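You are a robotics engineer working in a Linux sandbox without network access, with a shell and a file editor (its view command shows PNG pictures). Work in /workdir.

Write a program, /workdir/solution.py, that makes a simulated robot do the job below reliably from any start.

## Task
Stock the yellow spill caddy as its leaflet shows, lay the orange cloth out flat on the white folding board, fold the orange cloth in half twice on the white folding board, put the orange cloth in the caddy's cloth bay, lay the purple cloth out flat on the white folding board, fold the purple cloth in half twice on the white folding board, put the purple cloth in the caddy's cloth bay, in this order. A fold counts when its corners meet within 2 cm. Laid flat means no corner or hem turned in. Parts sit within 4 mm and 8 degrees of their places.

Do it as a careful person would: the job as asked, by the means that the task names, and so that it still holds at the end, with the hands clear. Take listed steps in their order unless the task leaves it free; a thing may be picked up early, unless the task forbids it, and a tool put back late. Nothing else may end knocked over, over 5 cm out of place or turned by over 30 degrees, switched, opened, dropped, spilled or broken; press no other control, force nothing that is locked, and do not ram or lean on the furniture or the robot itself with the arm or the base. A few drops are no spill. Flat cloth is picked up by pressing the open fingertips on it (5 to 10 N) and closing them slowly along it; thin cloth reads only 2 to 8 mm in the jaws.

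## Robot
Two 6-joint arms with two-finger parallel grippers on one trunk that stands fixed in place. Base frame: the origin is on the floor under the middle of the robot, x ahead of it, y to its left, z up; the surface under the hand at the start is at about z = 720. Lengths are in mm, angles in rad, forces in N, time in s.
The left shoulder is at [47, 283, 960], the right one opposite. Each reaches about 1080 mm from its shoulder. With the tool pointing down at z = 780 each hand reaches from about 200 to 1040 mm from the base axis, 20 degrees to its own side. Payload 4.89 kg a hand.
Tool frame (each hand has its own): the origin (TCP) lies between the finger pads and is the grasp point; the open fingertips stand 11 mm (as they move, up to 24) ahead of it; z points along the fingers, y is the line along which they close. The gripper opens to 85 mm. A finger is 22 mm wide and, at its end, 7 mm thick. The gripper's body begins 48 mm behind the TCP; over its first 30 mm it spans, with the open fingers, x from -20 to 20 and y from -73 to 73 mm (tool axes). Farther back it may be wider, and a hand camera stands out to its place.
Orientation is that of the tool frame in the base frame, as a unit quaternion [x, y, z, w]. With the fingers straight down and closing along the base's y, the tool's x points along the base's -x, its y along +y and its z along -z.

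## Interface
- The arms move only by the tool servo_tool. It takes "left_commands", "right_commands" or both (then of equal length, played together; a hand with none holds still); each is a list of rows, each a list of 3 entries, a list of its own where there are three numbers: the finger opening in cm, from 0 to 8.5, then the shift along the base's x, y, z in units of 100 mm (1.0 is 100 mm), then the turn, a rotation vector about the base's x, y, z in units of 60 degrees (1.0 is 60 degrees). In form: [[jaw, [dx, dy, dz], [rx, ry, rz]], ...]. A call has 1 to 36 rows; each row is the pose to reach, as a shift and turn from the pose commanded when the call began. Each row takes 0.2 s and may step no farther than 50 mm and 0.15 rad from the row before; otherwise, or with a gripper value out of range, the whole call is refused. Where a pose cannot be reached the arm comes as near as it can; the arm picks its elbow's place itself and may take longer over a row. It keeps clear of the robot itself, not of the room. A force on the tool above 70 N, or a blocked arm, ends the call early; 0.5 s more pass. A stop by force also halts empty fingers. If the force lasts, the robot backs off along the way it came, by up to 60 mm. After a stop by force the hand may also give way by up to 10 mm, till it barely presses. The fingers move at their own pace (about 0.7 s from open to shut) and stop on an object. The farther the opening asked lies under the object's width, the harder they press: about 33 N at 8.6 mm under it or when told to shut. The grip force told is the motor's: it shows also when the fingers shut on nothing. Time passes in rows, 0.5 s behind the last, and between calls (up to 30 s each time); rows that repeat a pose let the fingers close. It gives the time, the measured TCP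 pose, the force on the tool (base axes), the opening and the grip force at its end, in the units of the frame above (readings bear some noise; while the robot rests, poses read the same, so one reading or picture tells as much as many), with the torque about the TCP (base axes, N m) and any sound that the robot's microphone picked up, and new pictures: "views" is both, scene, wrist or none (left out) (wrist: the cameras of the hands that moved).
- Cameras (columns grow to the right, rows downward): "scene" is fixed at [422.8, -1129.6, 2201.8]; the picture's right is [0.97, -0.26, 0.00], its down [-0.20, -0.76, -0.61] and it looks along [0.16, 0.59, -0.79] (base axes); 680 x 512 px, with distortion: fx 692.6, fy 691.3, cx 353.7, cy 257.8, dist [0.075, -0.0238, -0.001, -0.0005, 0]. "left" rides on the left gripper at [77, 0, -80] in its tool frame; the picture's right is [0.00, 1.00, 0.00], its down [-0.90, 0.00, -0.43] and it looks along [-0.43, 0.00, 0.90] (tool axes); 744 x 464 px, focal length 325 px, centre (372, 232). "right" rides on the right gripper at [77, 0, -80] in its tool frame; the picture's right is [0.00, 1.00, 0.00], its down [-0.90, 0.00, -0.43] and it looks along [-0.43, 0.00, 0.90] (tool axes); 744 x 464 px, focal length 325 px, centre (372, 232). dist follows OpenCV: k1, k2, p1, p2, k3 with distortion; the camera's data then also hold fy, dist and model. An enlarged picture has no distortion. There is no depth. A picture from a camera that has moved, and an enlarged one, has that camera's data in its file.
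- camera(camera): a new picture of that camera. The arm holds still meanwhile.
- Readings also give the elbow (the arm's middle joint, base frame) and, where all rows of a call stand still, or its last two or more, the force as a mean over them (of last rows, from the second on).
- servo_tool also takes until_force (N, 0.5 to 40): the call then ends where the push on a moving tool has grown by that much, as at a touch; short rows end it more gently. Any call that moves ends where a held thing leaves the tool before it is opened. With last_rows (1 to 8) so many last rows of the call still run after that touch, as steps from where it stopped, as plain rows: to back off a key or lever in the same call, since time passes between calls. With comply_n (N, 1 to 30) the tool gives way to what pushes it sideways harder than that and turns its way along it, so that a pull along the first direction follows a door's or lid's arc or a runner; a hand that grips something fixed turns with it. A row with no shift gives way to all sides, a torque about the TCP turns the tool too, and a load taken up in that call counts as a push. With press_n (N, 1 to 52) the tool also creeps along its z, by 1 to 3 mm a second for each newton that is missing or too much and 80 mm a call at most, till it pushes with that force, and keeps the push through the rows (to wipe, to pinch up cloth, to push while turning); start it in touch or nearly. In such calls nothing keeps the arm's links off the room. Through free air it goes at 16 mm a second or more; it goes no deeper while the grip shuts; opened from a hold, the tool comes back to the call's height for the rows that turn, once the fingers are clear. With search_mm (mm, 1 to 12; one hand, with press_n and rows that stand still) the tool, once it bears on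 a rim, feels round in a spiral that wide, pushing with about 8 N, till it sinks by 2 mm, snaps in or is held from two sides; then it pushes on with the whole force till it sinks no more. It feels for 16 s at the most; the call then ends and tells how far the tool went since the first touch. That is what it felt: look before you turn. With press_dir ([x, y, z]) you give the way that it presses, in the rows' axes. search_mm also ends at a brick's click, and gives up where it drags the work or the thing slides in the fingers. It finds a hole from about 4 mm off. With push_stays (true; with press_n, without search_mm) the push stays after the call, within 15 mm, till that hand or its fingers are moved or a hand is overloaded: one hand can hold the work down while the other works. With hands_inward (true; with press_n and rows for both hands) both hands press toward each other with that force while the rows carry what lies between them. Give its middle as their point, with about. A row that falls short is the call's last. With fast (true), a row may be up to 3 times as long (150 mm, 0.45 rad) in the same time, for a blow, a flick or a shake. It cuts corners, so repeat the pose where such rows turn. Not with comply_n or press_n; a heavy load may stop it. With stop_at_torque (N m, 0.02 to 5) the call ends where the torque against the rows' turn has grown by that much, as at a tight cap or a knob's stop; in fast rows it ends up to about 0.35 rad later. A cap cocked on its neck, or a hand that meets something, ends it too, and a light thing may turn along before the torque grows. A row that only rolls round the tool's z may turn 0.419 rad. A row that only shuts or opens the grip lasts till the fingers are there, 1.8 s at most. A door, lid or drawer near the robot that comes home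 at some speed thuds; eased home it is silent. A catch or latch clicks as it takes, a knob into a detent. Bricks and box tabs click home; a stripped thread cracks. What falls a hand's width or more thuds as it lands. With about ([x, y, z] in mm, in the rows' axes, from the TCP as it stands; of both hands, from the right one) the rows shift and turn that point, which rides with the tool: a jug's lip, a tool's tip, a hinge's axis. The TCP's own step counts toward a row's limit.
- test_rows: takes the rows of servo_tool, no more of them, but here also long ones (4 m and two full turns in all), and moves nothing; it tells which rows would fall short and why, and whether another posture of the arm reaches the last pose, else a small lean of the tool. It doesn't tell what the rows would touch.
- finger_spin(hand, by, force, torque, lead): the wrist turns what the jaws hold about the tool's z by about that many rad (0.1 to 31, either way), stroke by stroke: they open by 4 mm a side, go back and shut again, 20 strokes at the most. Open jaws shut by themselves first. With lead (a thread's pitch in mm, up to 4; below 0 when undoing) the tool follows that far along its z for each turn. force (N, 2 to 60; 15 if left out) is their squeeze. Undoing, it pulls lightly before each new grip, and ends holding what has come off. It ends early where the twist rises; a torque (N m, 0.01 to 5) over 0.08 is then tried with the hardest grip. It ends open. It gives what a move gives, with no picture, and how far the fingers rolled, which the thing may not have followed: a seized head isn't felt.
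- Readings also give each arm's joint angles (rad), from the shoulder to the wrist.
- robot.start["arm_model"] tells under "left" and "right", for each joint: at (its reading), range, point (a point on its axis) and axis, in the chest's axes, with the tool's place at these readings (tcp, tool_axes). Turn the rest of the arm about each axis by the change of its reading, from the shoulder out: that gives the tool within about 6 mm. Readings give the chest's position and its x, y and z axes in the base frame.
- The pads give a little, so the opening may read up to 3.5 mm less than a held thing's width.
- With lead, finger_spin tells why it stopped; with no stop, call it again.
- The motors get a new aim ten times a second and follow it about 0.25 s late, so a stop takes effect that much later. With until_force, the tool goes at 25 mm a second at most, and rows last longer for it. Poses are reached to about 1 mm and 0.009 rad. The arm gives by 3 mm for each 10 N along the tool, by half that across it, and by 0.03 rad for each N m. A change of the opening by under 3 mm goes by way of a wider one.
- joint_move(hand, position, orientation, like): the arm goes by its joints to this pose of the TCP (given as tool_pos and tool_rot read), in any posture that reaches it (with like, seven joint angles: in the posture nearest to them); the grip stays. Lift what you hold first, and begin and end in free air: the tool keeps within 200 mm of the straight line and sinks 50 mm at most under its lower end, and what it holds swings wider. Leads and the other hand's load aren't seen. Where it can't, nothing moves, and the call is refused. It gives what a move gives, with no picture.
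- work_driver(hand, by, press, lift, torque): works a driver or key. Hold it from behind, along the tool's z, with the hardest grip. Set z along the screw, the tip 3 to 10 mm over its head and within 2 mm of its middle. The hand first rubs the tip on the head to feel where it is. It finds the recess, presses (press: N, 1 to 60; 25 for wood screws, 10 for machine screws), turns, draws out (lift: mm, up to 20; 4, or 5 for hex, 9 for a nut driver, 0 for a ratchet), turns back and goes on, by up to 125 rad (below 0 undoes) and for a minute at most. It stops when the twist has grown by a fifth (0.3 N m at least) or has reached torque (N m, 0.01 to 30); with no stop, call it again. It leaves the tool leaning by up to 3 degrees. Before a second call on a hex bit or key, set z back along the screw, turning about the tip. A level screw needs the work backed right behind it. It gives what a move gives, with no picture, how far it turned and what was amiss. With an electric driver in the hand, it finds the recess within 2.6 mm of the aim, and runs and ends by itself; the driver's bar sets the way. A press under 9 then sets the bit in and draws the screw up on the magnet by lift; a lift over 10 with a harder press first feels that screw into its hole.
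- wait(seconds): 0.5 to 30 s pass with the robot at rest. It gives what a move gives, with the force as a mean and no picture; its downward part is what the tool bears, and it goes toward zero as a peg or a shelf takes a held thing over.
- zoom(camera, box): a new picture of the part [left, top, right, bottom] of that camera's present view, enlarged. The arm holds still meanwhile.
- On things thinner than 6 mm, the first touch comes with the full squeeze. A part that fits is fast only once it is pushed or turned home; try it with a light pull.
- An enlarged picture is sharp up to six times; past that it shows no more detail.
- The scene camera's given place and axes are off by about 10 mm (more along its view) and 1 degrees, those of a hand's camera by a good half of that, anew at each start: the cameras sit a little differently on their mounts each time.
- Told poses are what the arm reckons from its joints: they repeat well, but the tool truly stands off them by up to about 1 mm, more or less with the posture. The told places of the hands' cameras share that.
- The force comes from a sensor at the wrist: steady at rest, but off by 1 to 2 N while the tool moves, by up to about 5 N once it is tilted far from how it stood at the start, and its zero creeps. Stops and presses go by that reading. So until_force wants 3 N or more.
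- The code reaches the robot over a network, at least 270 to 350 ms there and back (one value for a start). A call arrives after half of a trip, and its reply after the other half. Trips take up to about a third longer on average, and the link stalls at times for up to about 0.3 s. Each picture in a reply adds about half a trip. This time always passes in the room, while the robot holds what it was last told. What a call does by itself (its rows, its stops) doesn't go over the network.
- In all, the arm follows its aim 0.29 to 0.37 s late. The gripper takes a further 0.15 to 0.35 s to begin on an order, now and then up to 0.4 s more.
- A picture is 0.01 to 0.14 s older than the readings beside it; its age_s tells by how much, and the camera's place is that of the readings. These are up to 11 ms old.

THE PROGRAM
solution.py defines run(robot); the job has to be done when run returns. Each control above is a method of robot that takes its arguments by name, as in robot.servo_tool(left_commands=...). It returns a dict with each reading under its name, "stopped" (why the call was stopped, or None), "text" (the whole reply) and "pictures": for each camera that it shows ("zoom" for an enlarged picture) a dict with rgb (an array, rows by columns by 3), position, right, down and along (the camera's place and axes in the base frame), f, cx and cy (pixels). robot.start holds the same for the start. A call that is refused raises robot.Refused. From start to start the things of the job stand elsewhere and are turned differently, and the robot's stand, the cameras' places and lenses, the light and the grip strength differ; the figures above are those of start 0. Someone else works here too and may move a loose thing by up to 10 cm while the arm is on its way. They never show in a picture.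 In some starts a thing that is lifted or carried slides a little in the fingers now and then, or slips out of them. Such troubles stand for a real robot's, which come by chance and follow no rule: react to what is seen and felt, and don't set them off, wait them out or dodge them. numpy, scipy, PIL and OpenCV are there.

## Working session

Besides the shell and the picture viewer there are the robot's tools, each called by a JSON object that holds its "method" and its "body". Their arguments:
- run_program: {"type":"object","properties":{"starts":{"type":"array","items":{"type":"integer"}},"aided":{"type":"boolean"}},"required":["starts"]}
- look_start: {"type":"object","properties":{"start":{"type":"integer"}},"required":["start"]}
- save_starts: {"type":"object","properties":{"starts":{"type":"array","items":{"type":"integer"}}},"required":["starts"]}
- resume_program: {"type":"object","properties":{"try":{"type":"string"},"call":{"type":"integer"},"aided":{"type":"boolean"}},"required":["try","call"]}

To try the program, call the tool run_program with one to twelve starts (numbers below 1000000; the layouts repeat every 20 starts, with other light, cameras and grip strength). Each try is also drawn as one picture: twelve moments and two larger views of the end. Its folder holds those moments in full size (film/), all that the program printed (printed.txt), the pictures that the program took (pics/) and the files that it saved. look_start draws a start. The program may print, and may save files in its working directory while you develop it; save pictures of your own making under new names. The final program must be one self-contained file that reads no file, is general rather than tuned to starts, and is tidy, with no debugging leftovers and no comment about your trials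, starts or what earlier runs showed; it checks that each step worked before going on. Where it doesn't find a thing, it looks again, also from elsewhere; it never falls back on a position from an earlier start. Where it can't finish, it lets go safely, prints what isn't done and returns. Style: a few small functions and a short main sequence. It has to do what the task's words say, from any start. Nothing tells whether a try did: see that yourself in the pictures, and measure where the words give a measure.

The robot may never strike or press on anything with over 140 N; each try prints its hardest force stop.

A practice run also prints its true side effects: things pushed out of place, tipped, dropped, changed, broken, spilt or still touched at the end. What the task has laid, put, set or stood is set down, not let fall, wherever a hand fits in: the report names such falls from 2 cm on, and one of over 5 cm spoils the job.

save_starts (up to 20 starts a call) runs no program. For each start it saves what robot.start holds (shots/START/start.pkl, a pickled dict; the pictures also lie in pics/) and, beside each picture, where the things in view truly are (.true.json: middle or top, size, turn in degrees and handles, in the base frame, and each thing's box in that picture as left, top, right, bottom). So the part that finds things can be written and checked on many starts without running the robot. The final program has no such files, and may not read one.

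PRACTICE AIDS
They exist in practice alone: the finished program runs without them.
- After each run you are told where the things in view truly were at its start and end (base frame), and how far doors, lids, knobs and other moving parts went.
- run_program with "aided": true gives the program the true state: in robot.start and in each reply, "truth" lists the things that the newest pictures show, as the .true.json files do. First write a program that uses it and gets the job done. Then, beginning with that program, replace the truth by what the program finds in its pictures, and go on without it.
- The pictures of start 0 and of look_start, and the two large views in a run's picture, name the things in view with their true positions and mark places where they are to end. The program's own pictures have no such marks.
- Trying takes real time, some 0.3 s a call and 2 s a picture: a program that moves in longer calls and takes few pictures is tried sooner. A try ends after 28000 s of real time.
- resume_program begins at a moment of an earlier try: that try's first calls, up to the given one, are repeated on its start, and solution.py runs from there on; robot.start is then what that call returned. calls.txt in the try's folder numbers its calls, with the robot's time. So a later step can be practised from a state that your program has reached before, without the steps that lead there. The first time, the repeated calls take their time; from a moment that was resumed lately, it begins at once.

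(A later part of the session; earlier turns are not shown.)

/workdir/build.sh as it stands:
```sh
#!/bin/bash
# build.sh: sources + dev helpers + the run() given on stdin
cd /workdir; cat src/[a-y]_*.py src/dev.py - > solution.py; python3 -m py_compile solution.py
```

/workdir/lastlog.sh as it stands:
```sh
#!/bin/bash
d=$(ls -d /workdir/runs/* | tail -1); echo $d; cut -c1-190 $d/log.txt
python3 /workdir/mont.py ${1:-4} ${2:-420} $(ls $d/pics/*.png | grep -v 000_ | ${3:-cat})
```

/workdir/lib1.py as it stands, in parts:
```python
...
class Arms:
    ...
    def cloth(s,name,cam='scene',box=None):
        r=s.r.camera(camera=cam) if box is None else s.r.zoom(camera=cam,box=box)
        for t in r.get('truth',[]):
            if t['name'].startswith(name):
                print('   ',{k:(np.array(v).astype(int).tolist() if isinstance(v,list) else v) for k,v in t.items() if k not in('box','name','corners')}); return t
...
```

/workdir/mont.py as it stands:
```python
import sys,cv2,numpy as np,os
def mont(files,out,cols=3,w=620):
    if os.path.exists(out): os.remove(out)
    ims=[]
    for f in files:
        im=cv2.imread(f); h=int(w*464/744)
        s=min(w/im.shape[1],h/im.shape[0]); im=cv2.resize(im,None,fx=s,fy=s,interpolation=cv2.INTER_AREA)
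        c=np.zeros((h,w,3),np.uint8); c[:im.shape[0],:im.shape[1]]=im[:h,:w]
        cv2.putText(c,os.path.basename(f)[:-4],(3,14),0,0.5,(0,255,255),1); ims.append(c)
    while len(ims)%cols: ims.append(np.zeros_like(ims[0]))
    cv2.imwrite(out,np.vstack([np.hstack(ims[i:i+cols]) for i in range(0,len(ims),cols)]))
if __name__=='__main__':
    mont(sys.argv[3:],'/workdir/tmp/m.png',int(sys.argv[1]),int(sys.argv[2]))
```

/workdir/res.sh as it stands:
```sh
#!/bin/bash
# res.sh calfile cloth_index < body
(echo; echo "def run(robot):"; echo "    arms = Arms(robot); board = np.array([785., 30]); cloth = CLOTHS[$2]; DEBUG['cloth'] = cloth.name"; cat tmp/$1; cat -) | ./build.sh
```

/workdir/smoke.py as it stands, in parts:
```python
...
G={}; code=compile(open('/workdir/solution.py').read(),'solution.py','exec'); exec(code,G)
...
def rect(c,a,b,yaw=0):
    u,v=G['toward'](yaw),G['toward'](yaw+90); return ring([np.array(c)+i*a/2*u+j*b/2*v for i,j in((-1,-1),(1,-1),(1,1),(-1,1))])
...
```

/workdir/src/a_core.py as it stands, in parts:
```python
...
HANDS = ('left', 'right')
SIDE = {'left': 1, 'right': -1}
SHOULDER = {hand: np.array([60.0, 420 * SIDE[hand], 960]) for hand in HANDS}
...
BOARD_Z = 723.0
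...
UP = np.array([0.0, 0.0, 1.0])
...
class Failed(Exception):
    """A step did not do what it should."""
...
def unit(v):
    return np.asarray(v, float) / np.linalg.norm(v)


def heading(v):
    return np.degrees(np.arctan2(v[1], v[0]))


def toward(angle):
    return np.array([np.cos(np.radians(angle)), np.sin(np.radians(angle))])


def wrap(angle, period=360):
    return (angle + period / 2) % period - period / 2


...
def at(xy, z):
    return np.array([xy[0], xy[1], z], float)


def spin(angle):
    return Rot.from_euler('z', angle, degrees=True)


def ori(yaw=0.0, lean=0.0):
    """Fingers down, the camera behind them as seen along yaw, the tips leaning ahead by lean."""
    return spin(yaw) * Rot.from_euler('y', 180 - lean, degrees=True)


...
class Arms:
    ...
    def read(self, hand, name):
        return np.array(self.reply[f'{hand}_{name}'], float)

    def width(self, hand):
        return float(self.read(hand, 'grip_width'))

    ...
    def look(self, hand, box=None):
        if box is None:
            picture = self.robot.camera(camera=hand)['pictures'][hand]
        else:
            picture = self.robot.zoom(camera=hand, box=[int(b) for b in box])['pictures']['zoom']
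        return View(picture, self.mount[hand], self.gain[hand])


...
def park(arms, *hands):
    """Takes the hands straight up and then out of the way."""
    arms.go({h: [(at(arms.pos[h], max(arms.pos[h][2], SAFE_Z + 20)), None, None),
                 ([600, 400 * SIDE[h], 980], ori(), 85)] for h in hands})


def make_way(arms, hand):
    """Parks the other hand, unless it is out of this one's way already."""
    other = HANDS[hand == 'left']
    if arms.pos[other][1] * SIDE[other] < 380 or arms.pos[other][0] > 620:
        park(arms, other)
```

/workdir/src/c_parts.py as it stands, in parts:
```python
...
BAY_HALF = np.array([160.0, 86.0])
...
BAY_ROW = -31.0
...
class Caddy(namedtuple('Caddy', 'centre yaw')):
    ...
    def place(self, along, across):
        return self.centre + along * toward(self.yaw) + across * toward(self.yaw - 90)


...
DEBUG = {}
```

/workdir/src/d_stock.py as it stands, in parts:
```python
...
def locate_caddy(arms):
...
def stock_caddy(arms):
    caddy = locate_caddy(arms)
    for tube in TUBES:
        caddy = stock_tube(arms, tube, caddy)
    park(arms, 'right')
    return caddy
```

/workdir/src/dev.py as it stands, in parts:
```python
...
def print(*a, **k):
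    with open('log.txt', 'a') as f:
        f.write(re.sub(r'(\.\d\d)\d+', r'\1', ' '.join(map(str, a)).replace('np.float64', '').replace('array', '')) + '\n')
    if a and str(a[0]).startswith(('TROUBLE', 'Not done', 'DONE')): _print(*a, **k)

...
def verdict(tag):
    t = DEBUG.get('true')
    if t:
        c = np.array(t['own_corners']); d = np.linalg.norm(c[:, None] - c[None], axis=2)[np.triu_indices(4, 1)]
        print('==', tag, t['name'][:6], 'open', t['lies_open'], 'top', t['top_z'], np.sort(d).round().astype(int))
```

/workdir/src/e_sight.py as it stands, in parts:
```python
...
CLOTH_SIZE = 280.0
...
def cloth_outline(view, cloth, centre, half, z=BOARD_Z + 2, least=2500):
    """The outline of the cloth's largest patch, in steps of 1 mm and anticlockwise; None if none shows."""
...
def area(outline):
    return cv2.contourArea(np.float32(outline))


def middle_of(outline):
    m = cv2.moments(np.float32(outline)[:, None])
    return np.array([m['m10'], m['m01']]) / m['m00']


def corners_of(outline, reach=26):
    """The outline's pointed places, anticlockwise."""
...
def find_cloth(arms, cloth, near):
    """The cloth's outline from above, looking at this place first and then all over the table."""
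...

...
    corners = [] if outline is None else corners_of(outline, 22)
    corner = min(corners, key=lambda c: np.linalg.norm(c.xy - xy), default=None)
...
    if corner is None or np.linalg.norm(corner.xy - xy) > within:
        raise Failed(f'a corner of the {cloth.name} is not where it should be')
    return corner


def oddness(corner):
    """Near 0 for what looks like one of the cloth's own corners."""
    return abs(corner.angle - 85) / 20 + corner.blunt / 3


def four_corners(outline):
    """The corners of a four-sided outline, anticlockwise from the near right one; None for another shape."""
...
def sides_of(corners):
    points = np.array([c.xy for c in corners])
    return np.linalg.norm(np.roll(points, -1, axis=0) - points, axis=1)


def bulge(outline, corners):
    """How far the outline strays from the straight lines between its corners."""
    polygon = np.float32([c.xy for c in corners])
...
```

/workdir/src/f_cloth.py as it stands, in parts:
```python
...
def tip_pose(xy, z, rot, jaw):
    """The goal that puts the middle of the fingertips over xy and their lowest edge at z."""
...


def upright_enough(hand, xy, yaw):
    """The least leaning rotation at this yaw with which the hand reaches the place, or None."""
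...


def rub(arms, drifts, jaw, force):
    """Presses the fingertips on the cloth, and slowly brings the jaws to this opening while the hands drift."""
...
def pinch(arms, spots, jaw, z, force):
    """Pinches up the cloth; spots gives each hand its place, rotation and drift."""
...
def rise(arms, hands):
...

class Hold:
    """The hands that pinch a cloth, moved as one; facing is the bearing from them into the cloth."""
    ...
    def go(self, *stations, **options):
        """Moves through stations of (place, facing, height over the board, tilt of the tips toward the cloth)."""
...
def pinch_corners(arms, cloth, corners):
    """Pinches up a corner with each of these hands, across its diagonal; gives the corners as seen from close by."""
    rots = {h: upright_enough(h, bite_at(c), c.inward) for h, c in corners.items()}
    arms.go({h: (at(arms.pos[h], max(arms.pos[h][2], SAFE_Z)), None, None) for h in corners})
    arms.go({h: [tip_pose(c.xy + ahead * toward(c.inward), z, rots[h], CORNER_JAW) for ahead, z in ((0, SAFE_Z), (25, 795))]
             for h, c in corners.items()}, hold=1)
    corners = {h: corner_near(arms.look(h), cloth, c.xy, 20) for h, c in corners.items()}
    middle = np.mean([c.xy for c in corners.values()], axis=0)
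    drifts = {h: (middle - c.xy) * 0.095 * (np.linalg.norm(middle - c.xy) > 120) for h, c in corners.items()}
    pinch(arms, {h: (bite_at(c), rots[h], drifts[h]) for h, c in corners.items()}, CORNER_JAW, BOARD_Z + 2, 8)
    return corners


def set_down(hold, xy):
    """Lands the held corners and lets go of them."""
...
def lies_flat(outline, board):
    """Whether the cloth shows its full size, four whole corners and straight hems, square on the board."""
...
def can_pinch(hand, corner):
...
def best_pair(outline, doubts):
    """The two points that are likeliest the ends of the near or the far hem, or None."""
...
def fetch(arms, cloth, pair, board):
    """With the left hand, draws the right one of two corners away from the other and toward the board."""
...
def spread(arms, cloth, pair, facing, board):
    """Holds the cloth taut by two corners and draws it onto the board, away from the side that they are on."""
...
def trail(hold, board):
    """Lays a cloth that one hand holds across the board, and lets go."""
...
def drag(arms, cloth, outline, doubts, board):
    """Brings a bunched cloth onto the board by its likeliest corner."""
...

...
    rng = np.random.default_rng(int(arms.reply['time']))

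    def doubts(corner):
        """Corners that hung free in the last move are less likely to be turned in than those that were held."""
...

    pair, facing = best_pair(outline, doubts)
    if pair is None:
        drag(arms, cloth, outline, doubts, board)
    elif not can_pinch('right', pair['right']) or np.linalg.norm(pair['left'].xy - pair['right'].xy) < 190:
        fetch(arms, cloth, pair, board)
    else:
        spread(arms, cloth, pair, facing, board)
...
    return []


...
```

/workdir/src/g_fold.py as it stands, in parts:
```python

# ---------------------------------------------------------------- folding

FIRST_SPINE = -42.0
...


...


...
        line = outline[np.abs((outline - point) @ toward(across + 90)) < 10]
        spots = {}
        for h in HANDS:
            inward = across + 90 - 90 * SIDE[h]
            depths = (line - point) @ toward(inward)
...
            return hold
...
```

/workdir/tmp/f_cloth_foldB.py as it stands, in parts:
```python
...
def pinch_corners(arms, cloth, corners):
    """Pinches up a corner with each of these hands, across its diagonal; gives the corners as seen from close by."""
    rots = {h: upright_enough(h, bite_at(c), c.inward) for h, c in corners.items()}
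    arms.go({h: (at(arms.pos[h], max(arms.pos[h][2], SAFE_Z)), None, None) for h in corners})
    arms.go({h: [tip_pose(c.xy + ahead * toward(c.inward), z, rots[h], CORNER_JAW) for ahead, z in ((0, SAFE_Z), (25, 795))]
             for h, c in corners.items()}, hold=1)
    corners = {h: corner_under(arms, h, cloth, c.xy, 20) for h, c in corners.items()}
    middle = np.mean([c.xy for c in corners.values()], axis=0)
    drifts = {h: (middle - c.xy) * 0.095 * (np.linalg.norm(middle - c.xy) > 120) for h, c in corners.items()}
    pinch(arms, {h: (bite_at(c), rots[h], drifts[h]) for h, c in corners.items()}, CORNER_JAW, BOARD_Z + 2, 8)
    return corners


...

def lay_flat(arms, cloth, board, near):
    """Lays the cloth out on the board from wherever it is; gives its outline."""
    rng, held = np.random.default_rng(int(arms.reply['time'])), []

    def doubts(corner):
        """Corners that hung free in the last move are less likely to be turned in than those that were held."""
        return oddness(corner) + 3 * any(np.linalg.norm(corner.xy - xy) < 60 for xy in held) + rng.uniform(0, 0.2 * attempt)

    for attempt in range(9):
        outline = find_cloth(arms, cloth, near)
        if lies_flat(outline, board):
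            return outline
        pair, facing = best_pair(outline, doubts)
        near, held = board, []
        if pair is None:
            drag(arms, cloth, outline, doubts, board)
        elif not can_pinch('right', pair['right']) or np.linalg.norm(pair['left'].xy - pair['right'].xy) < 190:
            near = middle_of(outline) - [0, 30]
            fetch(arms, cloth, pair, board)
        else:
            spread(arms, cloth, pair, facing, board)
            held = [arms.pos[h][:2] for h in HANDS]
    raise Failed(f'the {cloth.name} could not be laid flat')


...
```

```bash
cd /workdir && python3 - <<'EOF'
p='src/e_sight.py'; s=open(p).read()
old=s[s.index("def corner_under"):s.index("def oddness")]
new='''def corner_near(view, cloth, xy, within):
    """The corner near this place, as a view from close by shows it."""
    outline = cloth_outline(view, cloth, xy, within + 45, least=400)
    corners = [] if outline is None else corners_of(outline, 22)
    corner = min(corners, key=lambda c: np.linalg.norm(c.xy - xy), default=None)
    print('   close look', xy, corner and (corner.xy, round(corner.inward), round(corner.angle), round(corner.blunt, 1)))
    if corner is None or np.linalg.norm(corner.xy - xy) > within:
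        raise Failed(f'a corner of the {cloth.name} is not where it should be')
    return corner


'''
s=s.replace(old,new); open(p,'w').write(s)

p='src/d_stock.py'; s=open(p).read()
s=s.replace("    park(arms, 'right')\n","    park(arms, 'right')\n    return caddy\n"); open(p,'w').write(s)

p='src/f_cloth.py'; s=open(p).read()
s=s.replace("corner_under(arms, h, cloth, c.xy, 20)","corner_near(arms.look(h), cloth, c.xy, 20)")
old=s[s.index("def lay_flat"):]
new='''def open_out(arms, cloth, outline, board, held):
    """Makes one move toward laying the cloth flat on the board; gives the places where corners were let go."""
    rng = np.random.default_rng(int(arms.reply['time']))

    def doubts(corner):
        """Corners that hung free in the last move are less likely to be turned in than those that were held."""
        return oddness(corner) + 3 * any(np.linalg.norm(corner.xy - xy) < 60 for xy in held) + rng.uniform(0, 0.3)

    pair, facing = best_pair(outline, doubts)
    if pair is None:
        drag(arms, cloth, outline, doubts, board)
    elif not can_pinch('right', pair['right']) or np.linalg.norm(pair['left'].xy - pair['right'].xy) < 190:
        fetch(arms, cloth, pair, board)
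    else:
        spread(arms, cloth, pair, facing, board)
        return [arms.pos[h][:2] for h in HANDS]
    return []


def let_go(arms, board):
    """Ends a failed move: a cloth that still hangs from a hand is laid on the board, and the hands are parked."""
    holding = [h for h in HANDS if arms.jaw[h] == 0 and arms.width(h) > 0.4 and (arms.pos[h][2] > 810 or arms.pos[h][0] < 600)][:1]
    free = [h for h in HANDS if h not in holding]
    arms.go({h: (None, None, max(30, arms.jaw[h])) for h in free}, hold=2)
    park(arms, *free)
    for h in holding:
        trail(Hold(arms, [h], heading(arms.rot[h].apply([-1, 0, 0]))), board)
        park(arms, h)
'''
s=s.replace(old,new); open(p,'w').write(s)

open('src/g_fold.py','w').write('''

# ---------------------------------------------------------------- folding

FIRST_SPINE = -42.0
# How a ridge is pinched: the jaws' opening, the hands' lean, the push, and how far the upper half creeps as it lands.
Ridge = namedtuple('Ridge', 'jaw lean force creep')
THIN_RIDGE = Ridge(44, 0, 6, 1)
THICK_RIDGE = Ridge(56, 15, 9, 7)


def gaps(pairs, point, across):
    """How far apart each pair of corners ends in a fold along the line through this point."""
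    normal = toward(across + 90)
    return np.array([np.linalg.norm(a - 2 * ((a - point) @ normal) * normal - b) for a, b in pairs])


def pinch_ridge(arms, cloth, outline, pairs, weights, ridge):
    """Pinches up the line that folds each hand's pair of corners together, anew till the cameras show that it will."""
    for limit in (10, 12, 15, 18):
        point = np.average(np.mean(pairs, axis=1), axis=0, weights=weights)
        across = min(np.arange(-180, 0, 0.25), key=lambda bearing: gaps(pairs, point, bearing) ** 2 @ weights)
        allowance = ridge.creep / 2 * toward(across - 90)
        line = outline[np.abs((outline - point) @ toward(across + 90)) < 10]
        spots = {}
        for h in HANDS:
            inward = across + 90 - 90 * SIDE[h]
            depths = (line - point) @ toward(inward)
            xy = point + allowance + (depths[depths < depths.min() + 30].mean() + 17) * toward(inward)
            spots[h] = (xy, ori(inward, ridge.lean), 3 * toward(inward))
        arms.go({h: tip_pose(xy + rot.apply([30, 0, 0])[:2], 820, rot, ridge.jaw) for h, (xy, rot, _) in spots.items()})
        pinch(arms, spots, ridge.jaw, BOARD_Z + 3, ridge.force)
        hold = Hold(arms, HANDS, across - 90)
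        hold.go((hold.xy, hold.facing, 25, 0), step=15, hold=1)
        reach = CLOTH_SIZE / 2 - ridge.jaw / 2 - 10
        pairs = [[corner_near(view, cloth, np.mean(pair, axis=0) + reach * unit(xy - np.mean(pair, axis=0)), 35).xy for xy in pair]
                 for view, pair in zip(map(arms.look, HANDS), pairs)]
        apart = gaps(pairs, hold.xy - allowance, heading(arms.pos['right'] - arms.pos['left']))
        print('   gaps', apart, 'across', across)
        if (apart * weights).max() < limit:
            return hold
        hold.go((hold.xy, hold.facing, 4, 0), step=10)
        rub(arms, {h: -spot[2] for h, spot in spots.items()}, ridge.jaw + 12, 4)
        rise(arms, HANDS)
    raise Failed(f'the {cloth.name} was not pinched on its middle line')


def comb(hold, board, y, stations):
    """Lifts the ridge till both halves hang, draws them over the table's edge and through the stations, and lets go."""
    arms = hold.arms
    hold.go((hold.xy, hold.facing, 162, 0), *((board + [-260, y], 180, z, 0) for z in (162, 62)), step=28, hold=2)
    hold.go(*((board + [x, y], 180, z, 0) for x, z in ((-185, 42), (-85, 27))), *stations, step=20)
    on = at(-toward(hold.facing), 0)
    arms.go({h: [(None, None, 30)] * 3 + [(arms.pos[h] + s * on + z * UP, None, None) for s, z in ((25, 8), (35, 70))]
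             for h in HANDS}, step=20)


def fold_once(arms, cloth, outline, board):
    """Folds the flat cloth, and leaves the strip aslant so that both hands can reach its middle line."""
    c = [corner.xy for corner in four_corners(outline)]
    hold = pinch_ridge(arms, cloth, outline, [c[2:], c[:2]], [1, 1], THIN_RIDGE)
    end = board - [20, 0] + 75 * toward(FIRST_SPINE)
    comb(hold, board, 10, [(end - 70 * toward(0.7 * FIRST_SPINE), 180 + 0.45 * FIRST_SPINE, 20, -10),
                           (end - 25 * toward(FIRST_SPINE), 180 + FIRST_SPINE, 14, -10), (end, 180 + FIRST_SPINE, 8, -10)])


def fold_again(arms, cloth, outline, board):
    """Folds the strip; the cloth's own corners, on the left hand's side, count most."""
    c = sorted((corner.xy for corner in four_corners(outline)), key=lambda xy: xy @ toward(FIRST_SPINE))
    hold = pinch_ridge(arms, cloth, outline, [c[:2], c[2:]], [1, 0.6], THICK_RIDGE)
    comb(hold, board, -30, [(board + [x, -30], 180, z, 0) for x, z in ((-5, 14), (15, 9))])


def is_folded(outline, length):
    """Whether the outline is that of the cloth folded to half its width and to this length."""
    corners = four_corners(outline)
    if corners is None:
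        return False
    sides = np.sort(sides_of(corners))
    print('   folded?', length, round(area(outline) / (length * CLOTH_SIZE / 2), 3), sides, round(bulge(outline, corners), 1))
    return (np.abs(sides - [CLOTH_SIZE / 2, CLOTH_SIZE / 2, length, length]).max() < 20 and bulge(outline, corners) < 20
            and 0.8 < area(outline) / (length * CLOTH_SIZE / 2) < 1.12)


# ---------------------------------------------------------------- stowing

CARRY_JAW = 50.0


def in_bay(outline, caddy):
    offset = outline - caddy.place(0, BAY_ROW)
    return (np.abs(np.c_[offset @ toward(caddy.yaw), offset @ toward(caddy.yaw - 90)]) < BAY_HALF + 4).all()


def put_in_bay(arms, cloth, outline, caddy, along):
    """Takes the folded cloth by its last fold and draws it, trailing, over the caddy's wall into the bay."""
    middle, facing = middle_of(outline), caddy.yaw + 90
    out = 0 if middle[1] > -70 else facing - 180
    a, b = sorted((corner.xy for corner in four_corners(outline)), key=lambda xy: xy @ toward(out))[2:]
    out += wrap(heading(a - b) + 90 - out, 180)
    line = outline[np.abs((outline - middle) @ toward(out + 90)) < 10]
    spot = middle + (((line - middle) @ toward(out)).max() - CARRY_JAW / 2 + 1) * toward(out)
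    end = caddy.place(along, BAY_ROW + BAY_HALF[1] - 58)
    rot = upright_enough('right', end + [8, 0], caddy.yaw)
    if rot is None:
        raise Failed('the bay is out of reach')
    rot = spin(out + 180 - facing) * rot
    make_way(arms, 'right')
    arms.go({'right': tip_pose(spot, 840, rot, CARRY_JAW)})
    pinch(arms, {'right': (spot, rot, 3 * toward(out))}, CARRY_JAW, BOARD_Z + 8, 10)
    hold = Hold(arms, ['right'], out + 180)
    wall = BAY_ROW - BAY_HALF[1]
    way = [(caddy.place(along, wall + across), facing, z, 0) for across, z in ((-120, 25), (-40, 48), (40, 48))]
    way = [station for station in way if (station[0] - hold.xy) @ toward(facing) < 0]
    hold.go((hold.xy + 12 * toward(out), hold.facing, 20 if len(way) == 3 else 48, 0), *way, (end, facing, 22, 0), step=18)
    set_down(hold, end)
    rise(arms, ['right'])


def stow_cloth(arms, cloth, board, caddy, along):
    """Looks at the cloth again and again, each time making the next move that it is ready for."""
    near, held, folds = [800, 320], [], 0
    for _ in range(22):
        try:
            outline = find_cloth(arms, cloth, near)
            near = board
            verdict('seen %d' % folds)
            if lies_flat(outline, board):
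                folds = 1
                fold_once(arms, cloth, outline, board)
            elif folds and is_folded(outline, CLOTH_SIZE):
                folds = 2
                fold_again(arms, cloth, outline, board)
            elif folds == 2 and is_folded(outline, CLOTH_SIZE / 2):
                if in_bay(outline, caddy):
                    return caddy
                caddy = locate_caddy(arms)
                near = caddy.place(along, BAY_ROW)
                put_in_bay(arms, cloth, outline, caddy, along)
            else:
                if DEBUG.get('strict') and folds: raise SystemExit
                folds, held = 0, open_out(arms, cloth, outline, board, held)
        except Failed as trouble:
            print('TROUBLE', cloth.name, trouble, arms.reply['time'])
            let_go(arms, board)
    raise Failed(f'the {cloth.name} is not folded in the bay')
''')
p='src/dev.py'; s=open(p).read()
s=s.replace("print('DONE', tag,","print('==', tag,")
open(p,'w').write(s)
EOF
./res.sh cal0.txt 0 <<'EOF'
    caddy = stock_caddy(arms)
    print('CADDY', caddy)
    DEBUG['strict'] = 1
    stow_cloth(arms, cloth, board, caddy, 78)
EOF
cat > tmp/script.py <<'EOF'
seq=[rect([790,28],275,275),rect([765,30],138,277,-42),rect([745,0],138,138),rect([880,-376],138,138,-10)]
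G['find_cloth']=lambda *a: seq.pop(0)
CAD=G['Caddy'](np.array([891.,-406]),-12.)
G['stock_caddy']=G['locate_caddy']=lambda *a: CAD
seq[-1]=rect(CAD.place(78,-31),138,138,-12)
G['corner_near']=lambda view,cloth,xy,w: G['Corner'](np.array(xy),0,90,1)
EOF
python3 smoke.py; cut -c1-150 tmp/log.txt
```

```text
smoke ok 77 [('right', 'go', 'put_in_bay', 'stretch', (900, -200, 750)), ('right', 'go', 'put_in_bay', 'stretch', (900, -150, 750)), ('right', 'go', 'put_in_bay', 'stretch', (950, -350, 750)), ('right', 'go', 'put_in_bay', 'stretch', (950, -300, 750)), ('right', 'go', 'put_in_bay', 'stretch', (950, -250, 750)), ('right', 'go', 'put_in_bay', 'stretch', (950, -200, 750))]
CADDY Caddy(centre=([ 891., -406.]), yaw=-12.0)
   flat? 0.96 [275. 275. 275. 275.] 0.0 [(90, (0.0)), (90, (0.0)), (90, (0.0)), (90, (0.0))]
   press t=6.9 l [790 148 751] F[0 0 0] w44.0 g0; r [790 -92 751] F[0 0 0] w44.0 g0; 
   rubbed t=9.8 l [790 146 751] F[0 0 0] w2.4 g30; r [790 -90 751] F[0 0 0] w2.4 g30; 
   pinched t=11.3 l [790 146 756] F[0 0 0] w2.4 g30; r [790 -90 756] F[0 0 0] w2.4 g30; 
   moved t=12.8 l [790 146 772] F[0 0 0] w2.4 g30; r [790 -90 772] F[0 0 0] w2.4 g30; 
   gaps [0. 0.] across -90.0
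   moved t=17.9 l [525 158 809] F[0 0 0] w2.4 g30; r [525 -78 809] F[0 0 0] w2.4 g30; 
   moved t=23.4 l [896  70 756] F[0 0 0] w2.4 g30; r [ 739 -105  756] F[0 0 0] w2.4 g30; 
   flat? 0.48 [138. 277. 138. 277.] 0.0 [(90, (0.0)), (90, (0.0)), (90, (0.0)), (90, (0.0))]
   folded? 280.0 0.97 [138. 138. 277. 277.] 0.0
   press t=33.2 l [720  66 750] F[0 0 0] w56.0 g0; r [805 -11 750] F[0 0 0] w56.0 g0; 
   rubbed t=36.1 l [722  64 750] F[0 0 0] w2.4 g30; r [803  -9 750] F[0 0 0] w2.4 g30; 
   pinched t=37.6 l [722  64 755] F[0 0 0] w2.4 g30; r [803  -9 755] F[0 0 0] w2.4 g30; 
   moved t=39.1 l [722  64 774] F[0 0 0] w2.4 g30; r [803  -9 774] F[0 0 0] w2.4 g30; 
   gaps [0. 0.] across -42.0
   moved t=44.6 l [525  54 811] F[0 0 0] w2.4 g30; r [525 -54 811] F[0 0 0] w2.4 g30; 
   moved t=48.9 l [800  54 758] F[0 0 0] w2.4 g30; r [800 -54 758] F[0 0 0] w2.4 g30; 
   flat? 0.24 [138. 138. 138. 138.] 0.0 [(90, (0.0)), (90, (0.0)), (90, (0.0)), (90, (0.0))]
   folded? 280.0 0.48 [138. 138. 138. 138.] 0.0
   folded? 140.0 0.97 [138. 138. 138. 138.] 0.0
   press t=60.4 r [790  -1 755] F[0 0 0] w50.0 g0; 
   rubbed t=63.3 r [793  -1 755] F[0 0 0] w2.4 g30; 
   pinched t=64.8 r [793  -1 760] F[0 0 0] w2.4 g30; 
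   moved t=72.7 r [ 967 -419  769] F[0 0 0] w2.4 g30; 
   moved t=73.8 r [ 967 -419  752] F[0 0 0] w2.4 g30; 
   flat? 0.24 [138. 138. 138. 138.] 0.0 [(90, (0.0)), (90, (0.0)), (90, (0.0)), (90, (0.0))]
   folded? 280.0 0.48 [138. 138. 138. 138.] 0.0
   folded? 140.0 0.97 [138. 138. 138. 138.] 0.0
```

```bash
cd /workdir && python3 - <<'EOF'
p='src/g_fold.py'; s=open(p).read()
s=s.replace("""    end = caddy.place(along, BAY_ROW + BAY_HALF[1] - 58)
    rot = upright_enough('right', end + [8, 0], caddy.yaw)
""","""    wall, end = BAY_ROW - BAY_HALF[1], caddy.place(along, BAY_ROW + BAY_HALF[1] - 58)
    farthest = max(end, caddy.place(along, wall - 40), key=lambda xy: np.linalg.norm(xy - SHOULDER['right'][:2]))
    rot = upright_enough('right', farthest, caddy.yaw)
""").replace("    wall = BAY_ROW - BAY_HALF[1]\n","")
open(p,'w').write(s)
EOF
./res.sh cal0.txt 0 <<'EOF'
    caddy = stock_caddy(arms)
    print('CADDY', caddy)
    DEBUG['strict'] = 1
    stow_cloth(arms, cloth, board, caddy, 78)
EOF
python3 smoke.py
```

```text
smoke ok 77 [('right', 'go', 'put_in_bay', 'stretch', (950, -250, 750)), ('right', 'go', 'put_in_bay', 'stretch', (950, -200, 750))]
```

{"method": "resume_program", "body": {"try": "runs/044_start0", "call": 104, "aided": true}}

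```text
start 0: the program ran to its end; ended at 759 s after 243 calls; force stops 0; side effects: none; picture: runs/052_start0/film.png
truly, at the start (base frame, mm): spill caddy middle [798.0, -406.0, 735.0], turned -102.0 degrees; granule shaker middle [936.0, -196.0, 772.0], turned -97.0 degrees; degreaser bottle middle [741.0, -199.0, 767.0], turned -84.0 degrees; glove tube middle [620.0, -204.0, 762.0], turned -105.0 degrees; waste bag tube middle [879.0, -211.0, 762.0], turned -90.0 degrees; test strip tube middle [834.0, -180.0, 755.0], turned -93.0 degrees; bag tie tube middle [692.0, -209.0, 757.0], turned -108.0 degrees; orange cloth middle [704.0, 321.0, 736.0], its own corners [[745.0, 402.0, 721.0], [621.0, 398.0, 721.0], [648.0, 230.0, 724.0], [787.0, 245.0, 747.0]], 34% lying open; white folding board top [785.0, 30.0, 723.0], turned -90.0 degrees; caddy's cloth bay top [805.0, -376.0, 724.0], turned -102.0 degrees; purple cloth middle [919.0, 318.0, 733.0], its own corners [[958.0, 425.0, 732.0], [866.0, 414.0, 721.0], [864.0, 229.0, 721.0], [1009.0, 255.0, 721.0]], 34% lying open
truly, at the end (base frame, mm): spill caddy middle [798.0, -406.0, 735.0], turned -102.0 degrees; granule shaker middle [907.0, -519.0, 776.0], turned -104.0 degrees; degreaser bottle middle [843.0, -506.0, 771.0], turned -103.0 degrees; glove tube middle [784.0, -492.0, 766.0], turned -103.0 degrees; waste bag tube middle [732.0, -482.0, 766.0], turned -105.0 degrees; test strip tube middle [684.0, -471.0, 759.0], turned -103.0 degrees; bag tie tube middle [641.0, -462.0, 761.0], turned -103.0 degrees; orange cloth middle [876.0, -410.0, 735.0], its own corners [[956.0, -358.0, 728.0], [946.0, -349.0, 726.0], [953.0, -378.0, 740.0], [946.0, -360.0, 732.0]],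 23% lying open; white folding board top [785.0, 30.0, 723.0], turned -90.0 degrees; caddy's cloth bay top [805.0, -376.0, 724.0], turned -102.0 degrees; purple cloth middle [919.0, 318.0, 733.0], its own corners [[958.0, 425.0, 732.0], [866.0, 414.0, 721.0], [864.0, 229.0, 721.0], [1009.0, 255.0, 721.0]], 34% lying open
```

```bash
cd /workdir; ./lastlog.sh 5 360 "tail -15" | sed -n '/CADDY/,$p'
```

```text
CADDY Caddy(centre=([ 796.8, -405.6]), yaw=(-12.80))
== seen 0 orange open 0.99 top 734.0 [272 275 277 277 385 394]
   flat? 0.92 [265.6 275.6 273.  276.5] 13.8 [(85, (1.0)), (80, (1.5)), (53, (1.0)), (81, (1.0))]
   press t=422.2 l [790 139 746] F[0 0 5] w44.3 g0; r [ 794 -100  746] F[-1  0  5] w44.8 g0; 
   rubbed t=429.2 l [790 137 748] F[ 1 -1  5] w2.4 g30; r [794 -97 749] F[0 0 6] w2.4 g33; 
   pinched t=430.8 l [789 137 750] F[0 0 0] w2.4 g29; r [794 -97 750] F[0 0 0] w2.4 g33; 
   moved t=432.4 l [790 137 772] F[0 0 0] w2.4 g29; r [794 -97 772] F[0 0 0] w2.4 g32; 
      true [[911, 172, 727], [672, 157, 726], [687, -122, 729], [910, -110, 724]] open 0.85 top 763.0 d [239 370 282 279 358 223]
   close look [899.7 169.4] (([912. , 170.7]), -139, 56, (2.2))
   close look [683.8 162.8] (([677. , 153.5]), -42, 87, (0.2))
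   close look [ 684.6 -113.7] (([ 686.1, -117.2]), 30, 64, (0.5))
   close look [ 900.4 -106.1] (([ 904.4, -106.4]), 133, 98, (0.7))
   gaps [16.5  7. ] across -89.0
   moved t=435.2 l [789 137 751] F[0 0 0] w2.4 g29; r [794 -97 752] F[0 0 1] w2.4 g33; 
   press t=436.8 l [789 137 748] F[0 0 4] w2.4 g28; r [794 -97 749] F[0 0 3] w2.4 g32; 
   rubbed t=444.9 l [789 139 744] F[-1  0  5] w56.7 g1; r [794 -99 744] F[-1  0  5] w56.4 g0; 
   press t=452.3 l [792 139 746] F[-1  0  5] w44.8 g1; r [ 798 -100  747] F[0 0 1] w44.3 g0; 
   rubbed t=461.5 l [792 136 748] F[1 0 7] w2.4 g32; r [798 -97 749] F[-1 -1  6] w8.4 g9; 
   pinched t=469.3 l [791 137 749] F[0 0 0] w2.4 g32; r [798 -97 752] F[0 0 0] w2.7 g7; 
   moved t=470.9 l [791 137 772] F[0 0 0] w2.4 g33; r [798 -97 772] F[1 0 0] w2.7 g6; 
      true [[913, 173, 727], [676, 161, 726], [678, -118, 728], [916, -109, 724]] open 0.87 top 761.0 d [237 374 282 279 361 238]
   close look [902.2 170. ] (([912.4, 171.3]), -133, 67, (0.6))
   close look [686.8 154.2] (([680.7, 158. ]), -46, 89, (0.7))
   close look [ 687.4 -117.1] (([ 677.6, -113.5]), 29, 64, (0.4))
   close look [ 903.1 -106.4] (([ 909.2, -106.3]), 135, 102, (0.4))
   gaps [13.  10.3] across -88.5
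   moved t=473.7 l [792 137 752] F[0 0 0] w2.4 g33; r [797 -97 751] F[-1  0  1] w2.7 g7; 
   press t=475.3 l [792 136 748] F[0 0 3] w2.4 g33; r [798 -97 750] F[0 0 4] w2.7 g7; 
   rubbed t=480.3 l [792 139 744] F[-1  0  4] w56.4 g1; r [ 797 -100  744] F[0 0 4] w56.4 g0; 
   press t=487.8 l [793 139 746] F[-1  0  5] w44.3 g1; r [ 796 -100  747] F[-1 -1  5] w44.3 g1; 
   rubbed t=493.4 l [793 136 751] F[ 0 -1  6] w2.7 g33; r [796 -97 749] F[-1 -2  6] w2.4 g32; 
   pinched t=495.0 l [793 137 753] F[ 0  0 -1] w2.7 g33; r [796 -97 751] F[0 0 0] w2.4 g32; 
   moved t=496.6 l [792 136 772] F[0 0 0] w2.7 g33; r [796 -96 772] F[ 0 -1  0] w2.4 g32; 
      true [[891, 183, 726], [676, 156, 725], [691, -120, 729], [914, -98, 724]] open 0.8 top 761.0 d [217 363 282 276 348 224]
   close look [904.4 170.8] (([890.9, 182. ]), -128, 71, (0.5))
   close look [688.7 158.5] (([680.4, 153.5]), -43, 85, (0.7))
   close look [ 685.5 -113.2] (([ 690.2, -114.9]), 30, 64, (0.3))
   close look [ 901.4 -106.6] (([905.5, -95.7]), 137, 104, (0.5))
   gaps [30.  16.6] across -89.25
   moved t=499.4 l [793 137 752] F[ 0 -1  2] w2.7 g33; r [796 -98 752] F[0 0 0] w2.4 g32; 
   press t=501.0 l [793 137 752] F[ 0 -1  4] w2.7 g33; r [796 -98 749] F[0 0 4] w2.4 g33; 
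   rubbed t=506.7 l [793 139 744] F[-1  0  4] w56.7 g1; r [ 796 -100  744] F[0 0 4] w56.4 g0; 
   press t=514.0 l [784 139 746] F[0 0 4] w44.3 g0; r [800 -99 747] F[0 0 3] w44.3 g0; 
   rubbed t=522.8 l [784 136 748] F[-1 -1  6] w2.4 g33; r [800 -96 749] F[-1 -1  7] w2.4 g30; 
   pinched t=524.5 l [784 136 750] F[ 0 -1 -1] w2.4 g33; r [800 -96 752] F[ 0 -1  0] w2.4 g30; 
   moved t=526.1 l [784 136 772] F[ 0  0 -1] w2.4 g33; r [800 -96 771] F[0 0 0] w2.4 g30; 
      true [[905, 179, 726], [666, 151, 726], [693, -127, 728], [915, -103, 724]] open 0.86 top 761.0 d [241 372 282 279 356 223]
   close look [892.6 182.3] (([904. , 177.5]), -131, 69, (0.4))
   close look [678.6 153.3] (([670.5, 148.8]), -40, 86, (0.5))
   close look [ 690.3 -114.9] (([ 692.5, -123.6]), 35, 63, (0.7))
   close look [905.4 -95.7] (([ 909.4, -100. ]), 137, 98, (0.7))
   gaps [15.2  8.8] across -86.0
   moved t=532.4 l [524 156 808] F[ 0 -1  0] w2.4 g33; r [525 -77 810] F[0 0 1] w2.4 g29; 
   moved t=538.0 l [896  69 756] F[-1  0  0] w2.4 g32; r [ 740 -104  756] F[-1  0  0] w2.4 g29; 
      true [[834, 172, 724], [825, 161, 729], [649, -53, 731], [655, -46, 724]] open 0.52 top 744.0 d [ 15 291 282 277 268  12]
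== seen 1 orange open 0.52 top 744.0 [ 12  15 268 277 282 291]
   flat? 0.47 [131.5 266.3 136.5 290.4] 10.2 [(86, (1.6)), (98, (1.1)), (86, (2.1)), (75, (2.1))]
   folded? 280.0 0.94 [131.5 136.5 266.3 290.4] 10.2
   press t=559.7 l [742  53 746] F[-2  0 11] w57.2 g2; r [827 -20 746] F[ 0  0 10] w56.7 g2; 
   rubbed t=565.7 l [744  52 751] F[ 0 -1  9] w9.2 g32; r [826 -18 751] F[0 0 9] w3.5 g33; 
   pinched t=567.4 l [744  52 751] F[ 0 -1  3] w8.9 g33; r [826 -18 751] F[-1  0  3] w3.2 g32; 
   moved t=569.6 l [744  52 772] F[ 0 -1  0] w3.5 g32; r [825 -17 772] F[-1  0 -1] w3.2 g32; 
      true [[815, 153, 724], [804, 138, 729], [664, -24, 731], [664, -19, 726]] open 0.42 top 773.0 d [ 19 233 229 214 210   7]
   close look [806.8 138.3] (([815. , 152.3]), -87, 79, (1.6))
   close look [677.  -19.2] (([671.2, -41.2]), 43, 65, (8.3))
   close look [906.9  47.8] (([909.6,  63.1]), -163, 77, (2.2))
   close look [ 774.8 -107.7] (([ 747.8, -114. ]), 57, 43, (20.3))
   gaps [15.5 17.5] across -40.25
   moved t=572.2 l [743  52 755] F[ 1 -2  4] w3.5 g33; r [825 -18 753] F[-1  0  1] w3.2 g33; 
   press t=573.9 l [743  52 755] F[ 0 -2  4] w3.5 g33; r [825 -18 751] F[-1  1  4] w3.2 g33; 
   rubbed t=579.1 l [742  52 743] F[-1 -1  4] w68.9 g1; r [826 -19 743] F[0 0 4] w68.9 g1; 
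   press t=587.2 l [740  49 746] F[-2  0 12] w57.2 g2; r [826 -21 746] F[ 0 -2  9] w56.7 g2; 
   rubbed t=592.0 l [742  49 751] F[-2  0  9] w3.5 g29; r [825 -20 750] F[ 0 -1  9] w3.2 g32; 
   pinched t=593.7 l [742  49 751] F[ 0 -1  2] w3.5 g29; r [824 -20 751] F[0 0 2] w3.2 g32; 
   moved t=595.3 l [741  49 773] F[ 0  0 -1] w3.5 g29; r [824 -20 772] F[0 0 0] w3.2 g32; 
      true [[806, 147, 724], [802, 135, 729], [663, -25, 730], [661, -22, 726]] open 0.41 top 775.0 d [ 14 224 223 212 211   5]
   close look [804.  137.4] (([805.9, 146.6]), -83, 78, (1.6))
   close look [682.2 -26.3] (([661.4, -38.4]), 37, 86, (4.8))
   close look [897.5  49.8] (([908.1,  50.9]), -175, 89, (2.9))
   close look [ 759.9 -100.8] (([ 748.3, -116.6]), 68, 51, (16.6))
   gaps [10.4 28. ] across -39.75
   moved t=598.0 l [742  48 752] F[ 0 -1  0] w3.5 g29; r [824 -20 752] F[0 0 0] w3.2 g32; 
   press t=599.7 l [742  48 751] F[-1 -1  5] w3.5 g28; r [823 -20 751] F[1 0 6] w3.2 g32; 
   rubbed t=604.7 l [742  49 744] F[-1  0  4] w68.9 g1; r [824 -20 744] F[1 0 4] w68.0 g1; 
   press t=612.0 l [737  45 746] F[-2  1 11] w57.2 g2; r [822 -27 746] F[ 1 -2 10] w56.7 g2; 
   rubbed t=621.6 l [738  44 750] F[ 0 -1  8] w8.1 g3; r [820 -26 751] F[0 1 9] w2.7 g24; 
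   pinched t=623.9 l [738  45 751] F[ 1 -1  2] w4.3 g29; r [819 -26 751] F[1 0 2] w2.7 g24; 
   moved t=625.6 l [737  44 772] F[ 0 -1  0] w4.3 g28; r [819 -26 772] F[0 0 0] w2.7 g24; 
      true [[803, 143, 724], [796, 129, 729], [664, -13, 731], [660, -26, 727]] open 0.4 top 772.0 d [ 16 209 221 194 206  14]
   close look [796.4 134.5] (([803.2, 142.3]), -84, 78, (1.4))
   close look [670.9 -26.3] (([660.2, -25.1]), 4, 94, (0.3))
   close look [898.6  40.9] (([904.9,  49.8]), -170, 84, (3.1))
   close look [ 757.8 -106.7] (([ 735.2, -118.7]), 63, 41, (12.9))
   gaps [ 6.4 26. ] across -40.75
   moved t=628.2 l [738  44 753] F[0 0 1] w4.3 g28; r [819 -26 753] F[0 0 1] w2.7 g24; 
   press t=629.8 l [737  44 752] F[ 0 -1  2] w4.3 g28; r [819 -26 751] F[1 0 4] w2.7 g24; 
   rubbed t=634.6 l [738  45 743] F[0 0 4] w68.3 g0; r [820 -26 743] F[-1  0  4] w68.9 g1; 
   press t=641.9 l [736  46 746] F[-2  0 11] w56.7 g2; r [818 -31 746] F[ 0  0 11] w56.4 g2; 
   rubbed t=653.1 l [738  45 750] F[0 0 9] w7.3 g4; r [817 -29 751] F[ 1  0 10] w2.7 g32; 
   pinched t=656.9 l [737  45 751] F[ 0 -1  2] w4.9 g21; r [816 -29 751] F[0 0 3] w2.7 g33; 
   moved t=658.6 l [737  45 772] F[0 0 0] w4.9 g20; r [816 -29 773] F[0 0 0] w2.7 g33; 
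      true [[815, 138, 724], [811, 127, 729], [664, -14, 732], [658, -34, 727]] open 0.42 top 772.0 d [ 13 214 233 204 222  21]
   close look [797.9 136.2] (([814.3, 138. ]), -87, 79, (1.3))
   close look [665.4 -18.9] (([659.7, -34.1]), 11, 108, (1.1))
   close look [892.4  37.4] (([908.5,  33.7]), 179, 94, (2.9))
   close look [ 747.7 -106.3] (([ 751.8, -110.1]), -42, 354, (1.9))
   gaps [ 6.2 15.9] across -43.25
   moved t=665.4 l [525  54 811] F[ 1  0 -1] w4.9 g20; r [525 -54 811] F[0 0 1] w2.7 g32; 
   moved t=669.9 l [800  54 758] F[0 0 0] w4.9 g20; r [800 -54 758] F[0 0 0] w2.7 g33; 
      true [[676, 65, 725], [694, 66, 724], [703, 67, 735], [679, 55, 729]] open 0.27 top 747.0 d [18 29 11 14 19 27]
== seen 2 orange open 0.27 top 747.0 [11 14 18 19 27 29]
   flat? 0.24 [141.  128.  149.7 132.3] 4.7 [(93, (2.2)), (98, (2.5)), (100, (0.7)), (88, (0.6))]
   folded? 280.0 0.49 [128.  132.3 141.  149.7] 4.7
   folded? 140.0 0.97 [128.  132.3 141.  149.7] 4.7
   press t=702.2 r [801  -3 747] F[ 0 -1  7] w50.8 g1; 
   rubbed t=707.2 r [805  -3 750] F[ 1  0 10] w3.2 g33; 
   pinched t=708.9 r [804  -4 751] F[0 0 3] w3.2 g33; 
   moved t=716.9 r [ 874 -420  768] F[0 0 0] w3.2 g33; 
   moved t=718.1 r [ 874 -420  752] F[ 0 -1  2] w3.2 g33; 
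      true [[953, -319, 741], [953, -321, 729], [953, -337, 738], [945, -320, 736]] open 0.26 top 751.0 d [12 18  9 18 11 19]
== seen 2 orange open 0.26 top 751.0 [ 9 11 12 18 18 19]
   flat? 0.24 [143.7 131.7 142.5 139.5] 11.2 [(95, (2.8)), (104, (2.7)), (87, (0.6)), (92, (3.9))]
   folded? 280.0 0.48 [131.7 139.5 142.5 143.7] 11.2
   folded? 140.0 0.97 [131.7 139.5 142.5 143.7] 11.2
   press t=739.8 r [ 879 -421  748] F[-1  0  8] w50.5 g2; 
   rubbed t=744.0 r [ 880 -422  752] F[ 1  4 11] w7.3 g28; 
   pinched t=745.7 r [ 879 -422  754] F[1 3 5] w5.9 g24; 
   moved t=747.7 r [ 874 -422  768] F[ 0 -2  3] w4.9 g19; 
   moved t=749.0 r [ 876 -421  756] F[ 2 -3 11] w4.9 g20; 
      true [[956, -358, 728], [946, -349, 726], [953, -378, 740], [946, -360, 732]] open 0.23 top 773.0 d [14 24 11 33 13 21]
== seen 2 orange open 0.23 top 773.0 [11 13 14 21 24 33]
   flat? 0.21 [113.4 135.5 130.2 131.8] 23.2 [(114, (0.9)), (89, (2.9)), (112, (2.5)), (99, (1.5))]
   folded? 280.0 0.42 [113.4 130.2 131.8 135.5] 23.2
   folded? 140.0 0.84 [113.4 130.2 131.8 135.5] 23.2
```

View /workdir/tmp/m.png

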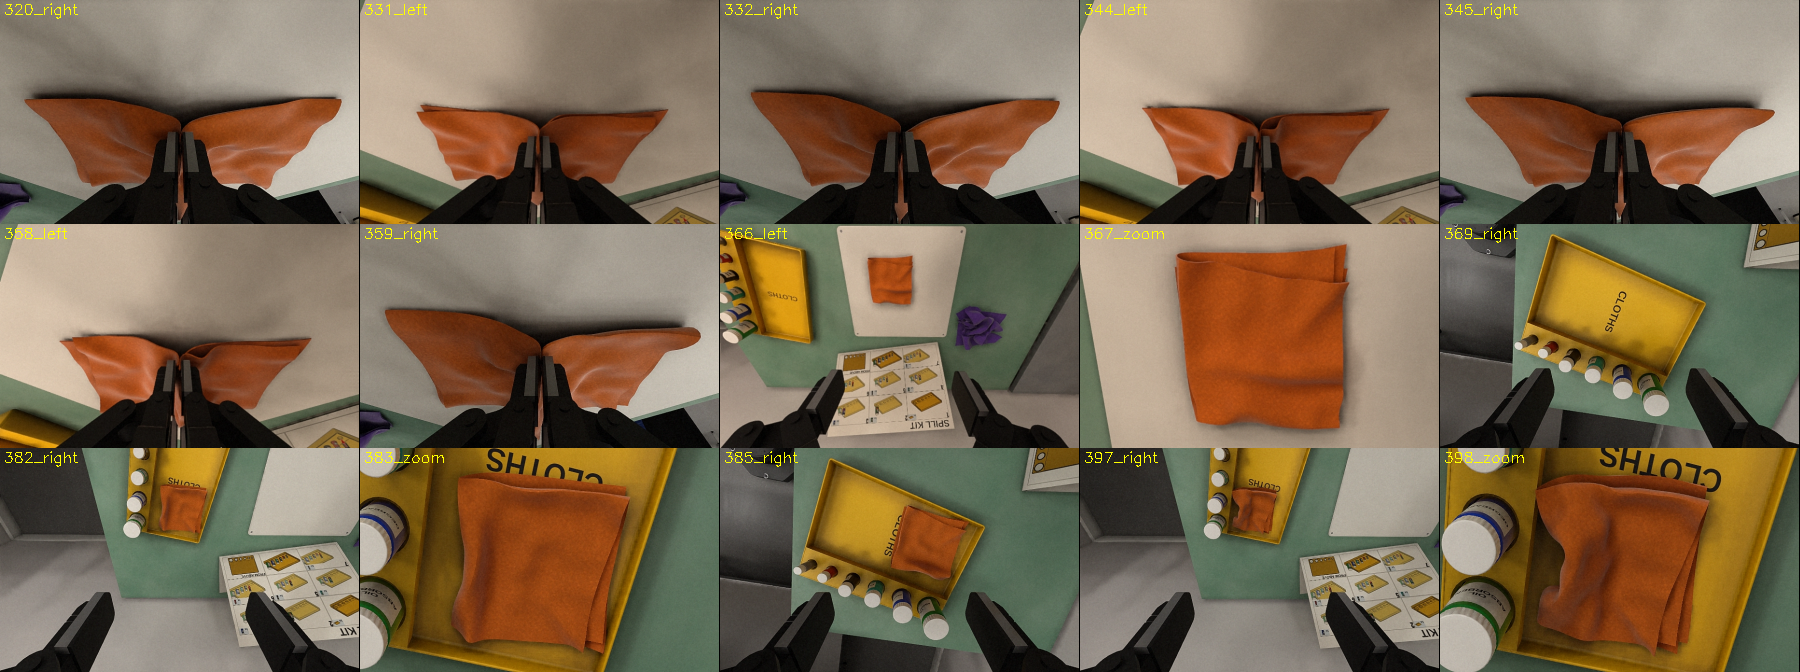

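```bash
cd /workdir && python3 - <<'EOF'
import re,glob,numpy as np,ast
for f in sorted(glob.glob('runs/*/printed.txt')+glob.glob('runs/*/log.txt')):
    seen=set()
    for l in open(f):
        m=re.search(r"(\[\[-?\d+, -?\d+, \d+\], \[.*?\]\]).*open'?:? (\d\.\d+)",l)
        if m and float(m[2])>0.93:
            c=np.array(ast.literal_eval(m[1]),float)
            if c.shape!=(4,3) or m[1] in seen: continue
            seen.add(m[1])
            d=lambda i,j:np.linalg.norm(c[i,:2]-c[j,:2])
            if len(seen)<3: print(f[5:16],m[2],'sides',[round(d(i,(i+1)%4)) for i in range(4)],'diag',round(d(0,2)),round(d(1,3)),'z',c[:,2].astype(int), c[0,:2])
EOF
cd /workdir; python3 - <<'EOF'
import cv2
a=cv2.imread('/workdir/runs/052_start0/pics/367_zoom.png'); b=cv2.imread('/workdir/runs/049_start0/pics/134_zoom.png')
print(a.shape,b.shape)
g=cv2.cvtColor(b,cv2.COLOR_BGR2RGB)[...,0].astype('float32')
h=cv2.GaussianBlur(g,(0,0),1.5)-cv2.GaussianBlur(g,(0,0),14)
cv2.imwrite('/workdir/tmp/m.png',(128+h*14).clip(0,255).astype('uint8'))
EOF
```

```text
008_start0/ 1.0 sides [271, 279, 276, 271] diag 394 381 z [726 724 725 724] [899. 169.]
022_start0/ 0.97 sides [273, 277, 279, 261] diag 392 378 z [730 731 725 724] [901. 174.]
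041_start0/ 0.96 sides [274, 279, 241, 244] diag 393 337 z [730 724 731 724] [924. 169.]
041_start1/ 0.94 sides [272, 278, 245, 275] diag 391 366 z [731 724 731 728] [924. 171.]
043_start0/ 0.96 sides [269, 276, 265, 274] diag 387 380 z [736 726 730 725] [931. 169.]
044_start0/ 0.99 sides [275, 277, 272, 277] diag 394 385 z [732 726 729 724] [928. 171.]
045_start0/ 0.99 sides [275, 277, 272, 277] diag 394 385 z [732 726 729 724] [928. 171.]
046_start0/ 0.99 sides [275, 277, 272, 277] diag 394 385 z [732 726 729 724] [928. 171.]
047_start0/ 0.99 sides [275, 277, 272, 277] diag 394 385 z [732 726 729 724] [928. 171.]
049_start0/ 0.99 sides [275, 277, 272, 277] diag 394 385 z [732 726 729 724] [928. 171.]
050_start0/ 0.99 sides [275, 277, 272, 277] diag 394 385 z [732 726 729 724] [928. 171.]
051_start0/ 0.99 sides [275, 277, 272, 277] diag 394 385 z [732 726 729 724] [928. 171.]
051_start0/ 0.98 sides [271, 274, 267, 278] diag 390 380 z [730 726 730 724] [928. 170.]
052_start0/ 0.99 sides [275, 277, 272, 277] diag 394 385 z [732 726 729 724] [928. 171.]
(464, 744, 3) (464, 744, 3)
```

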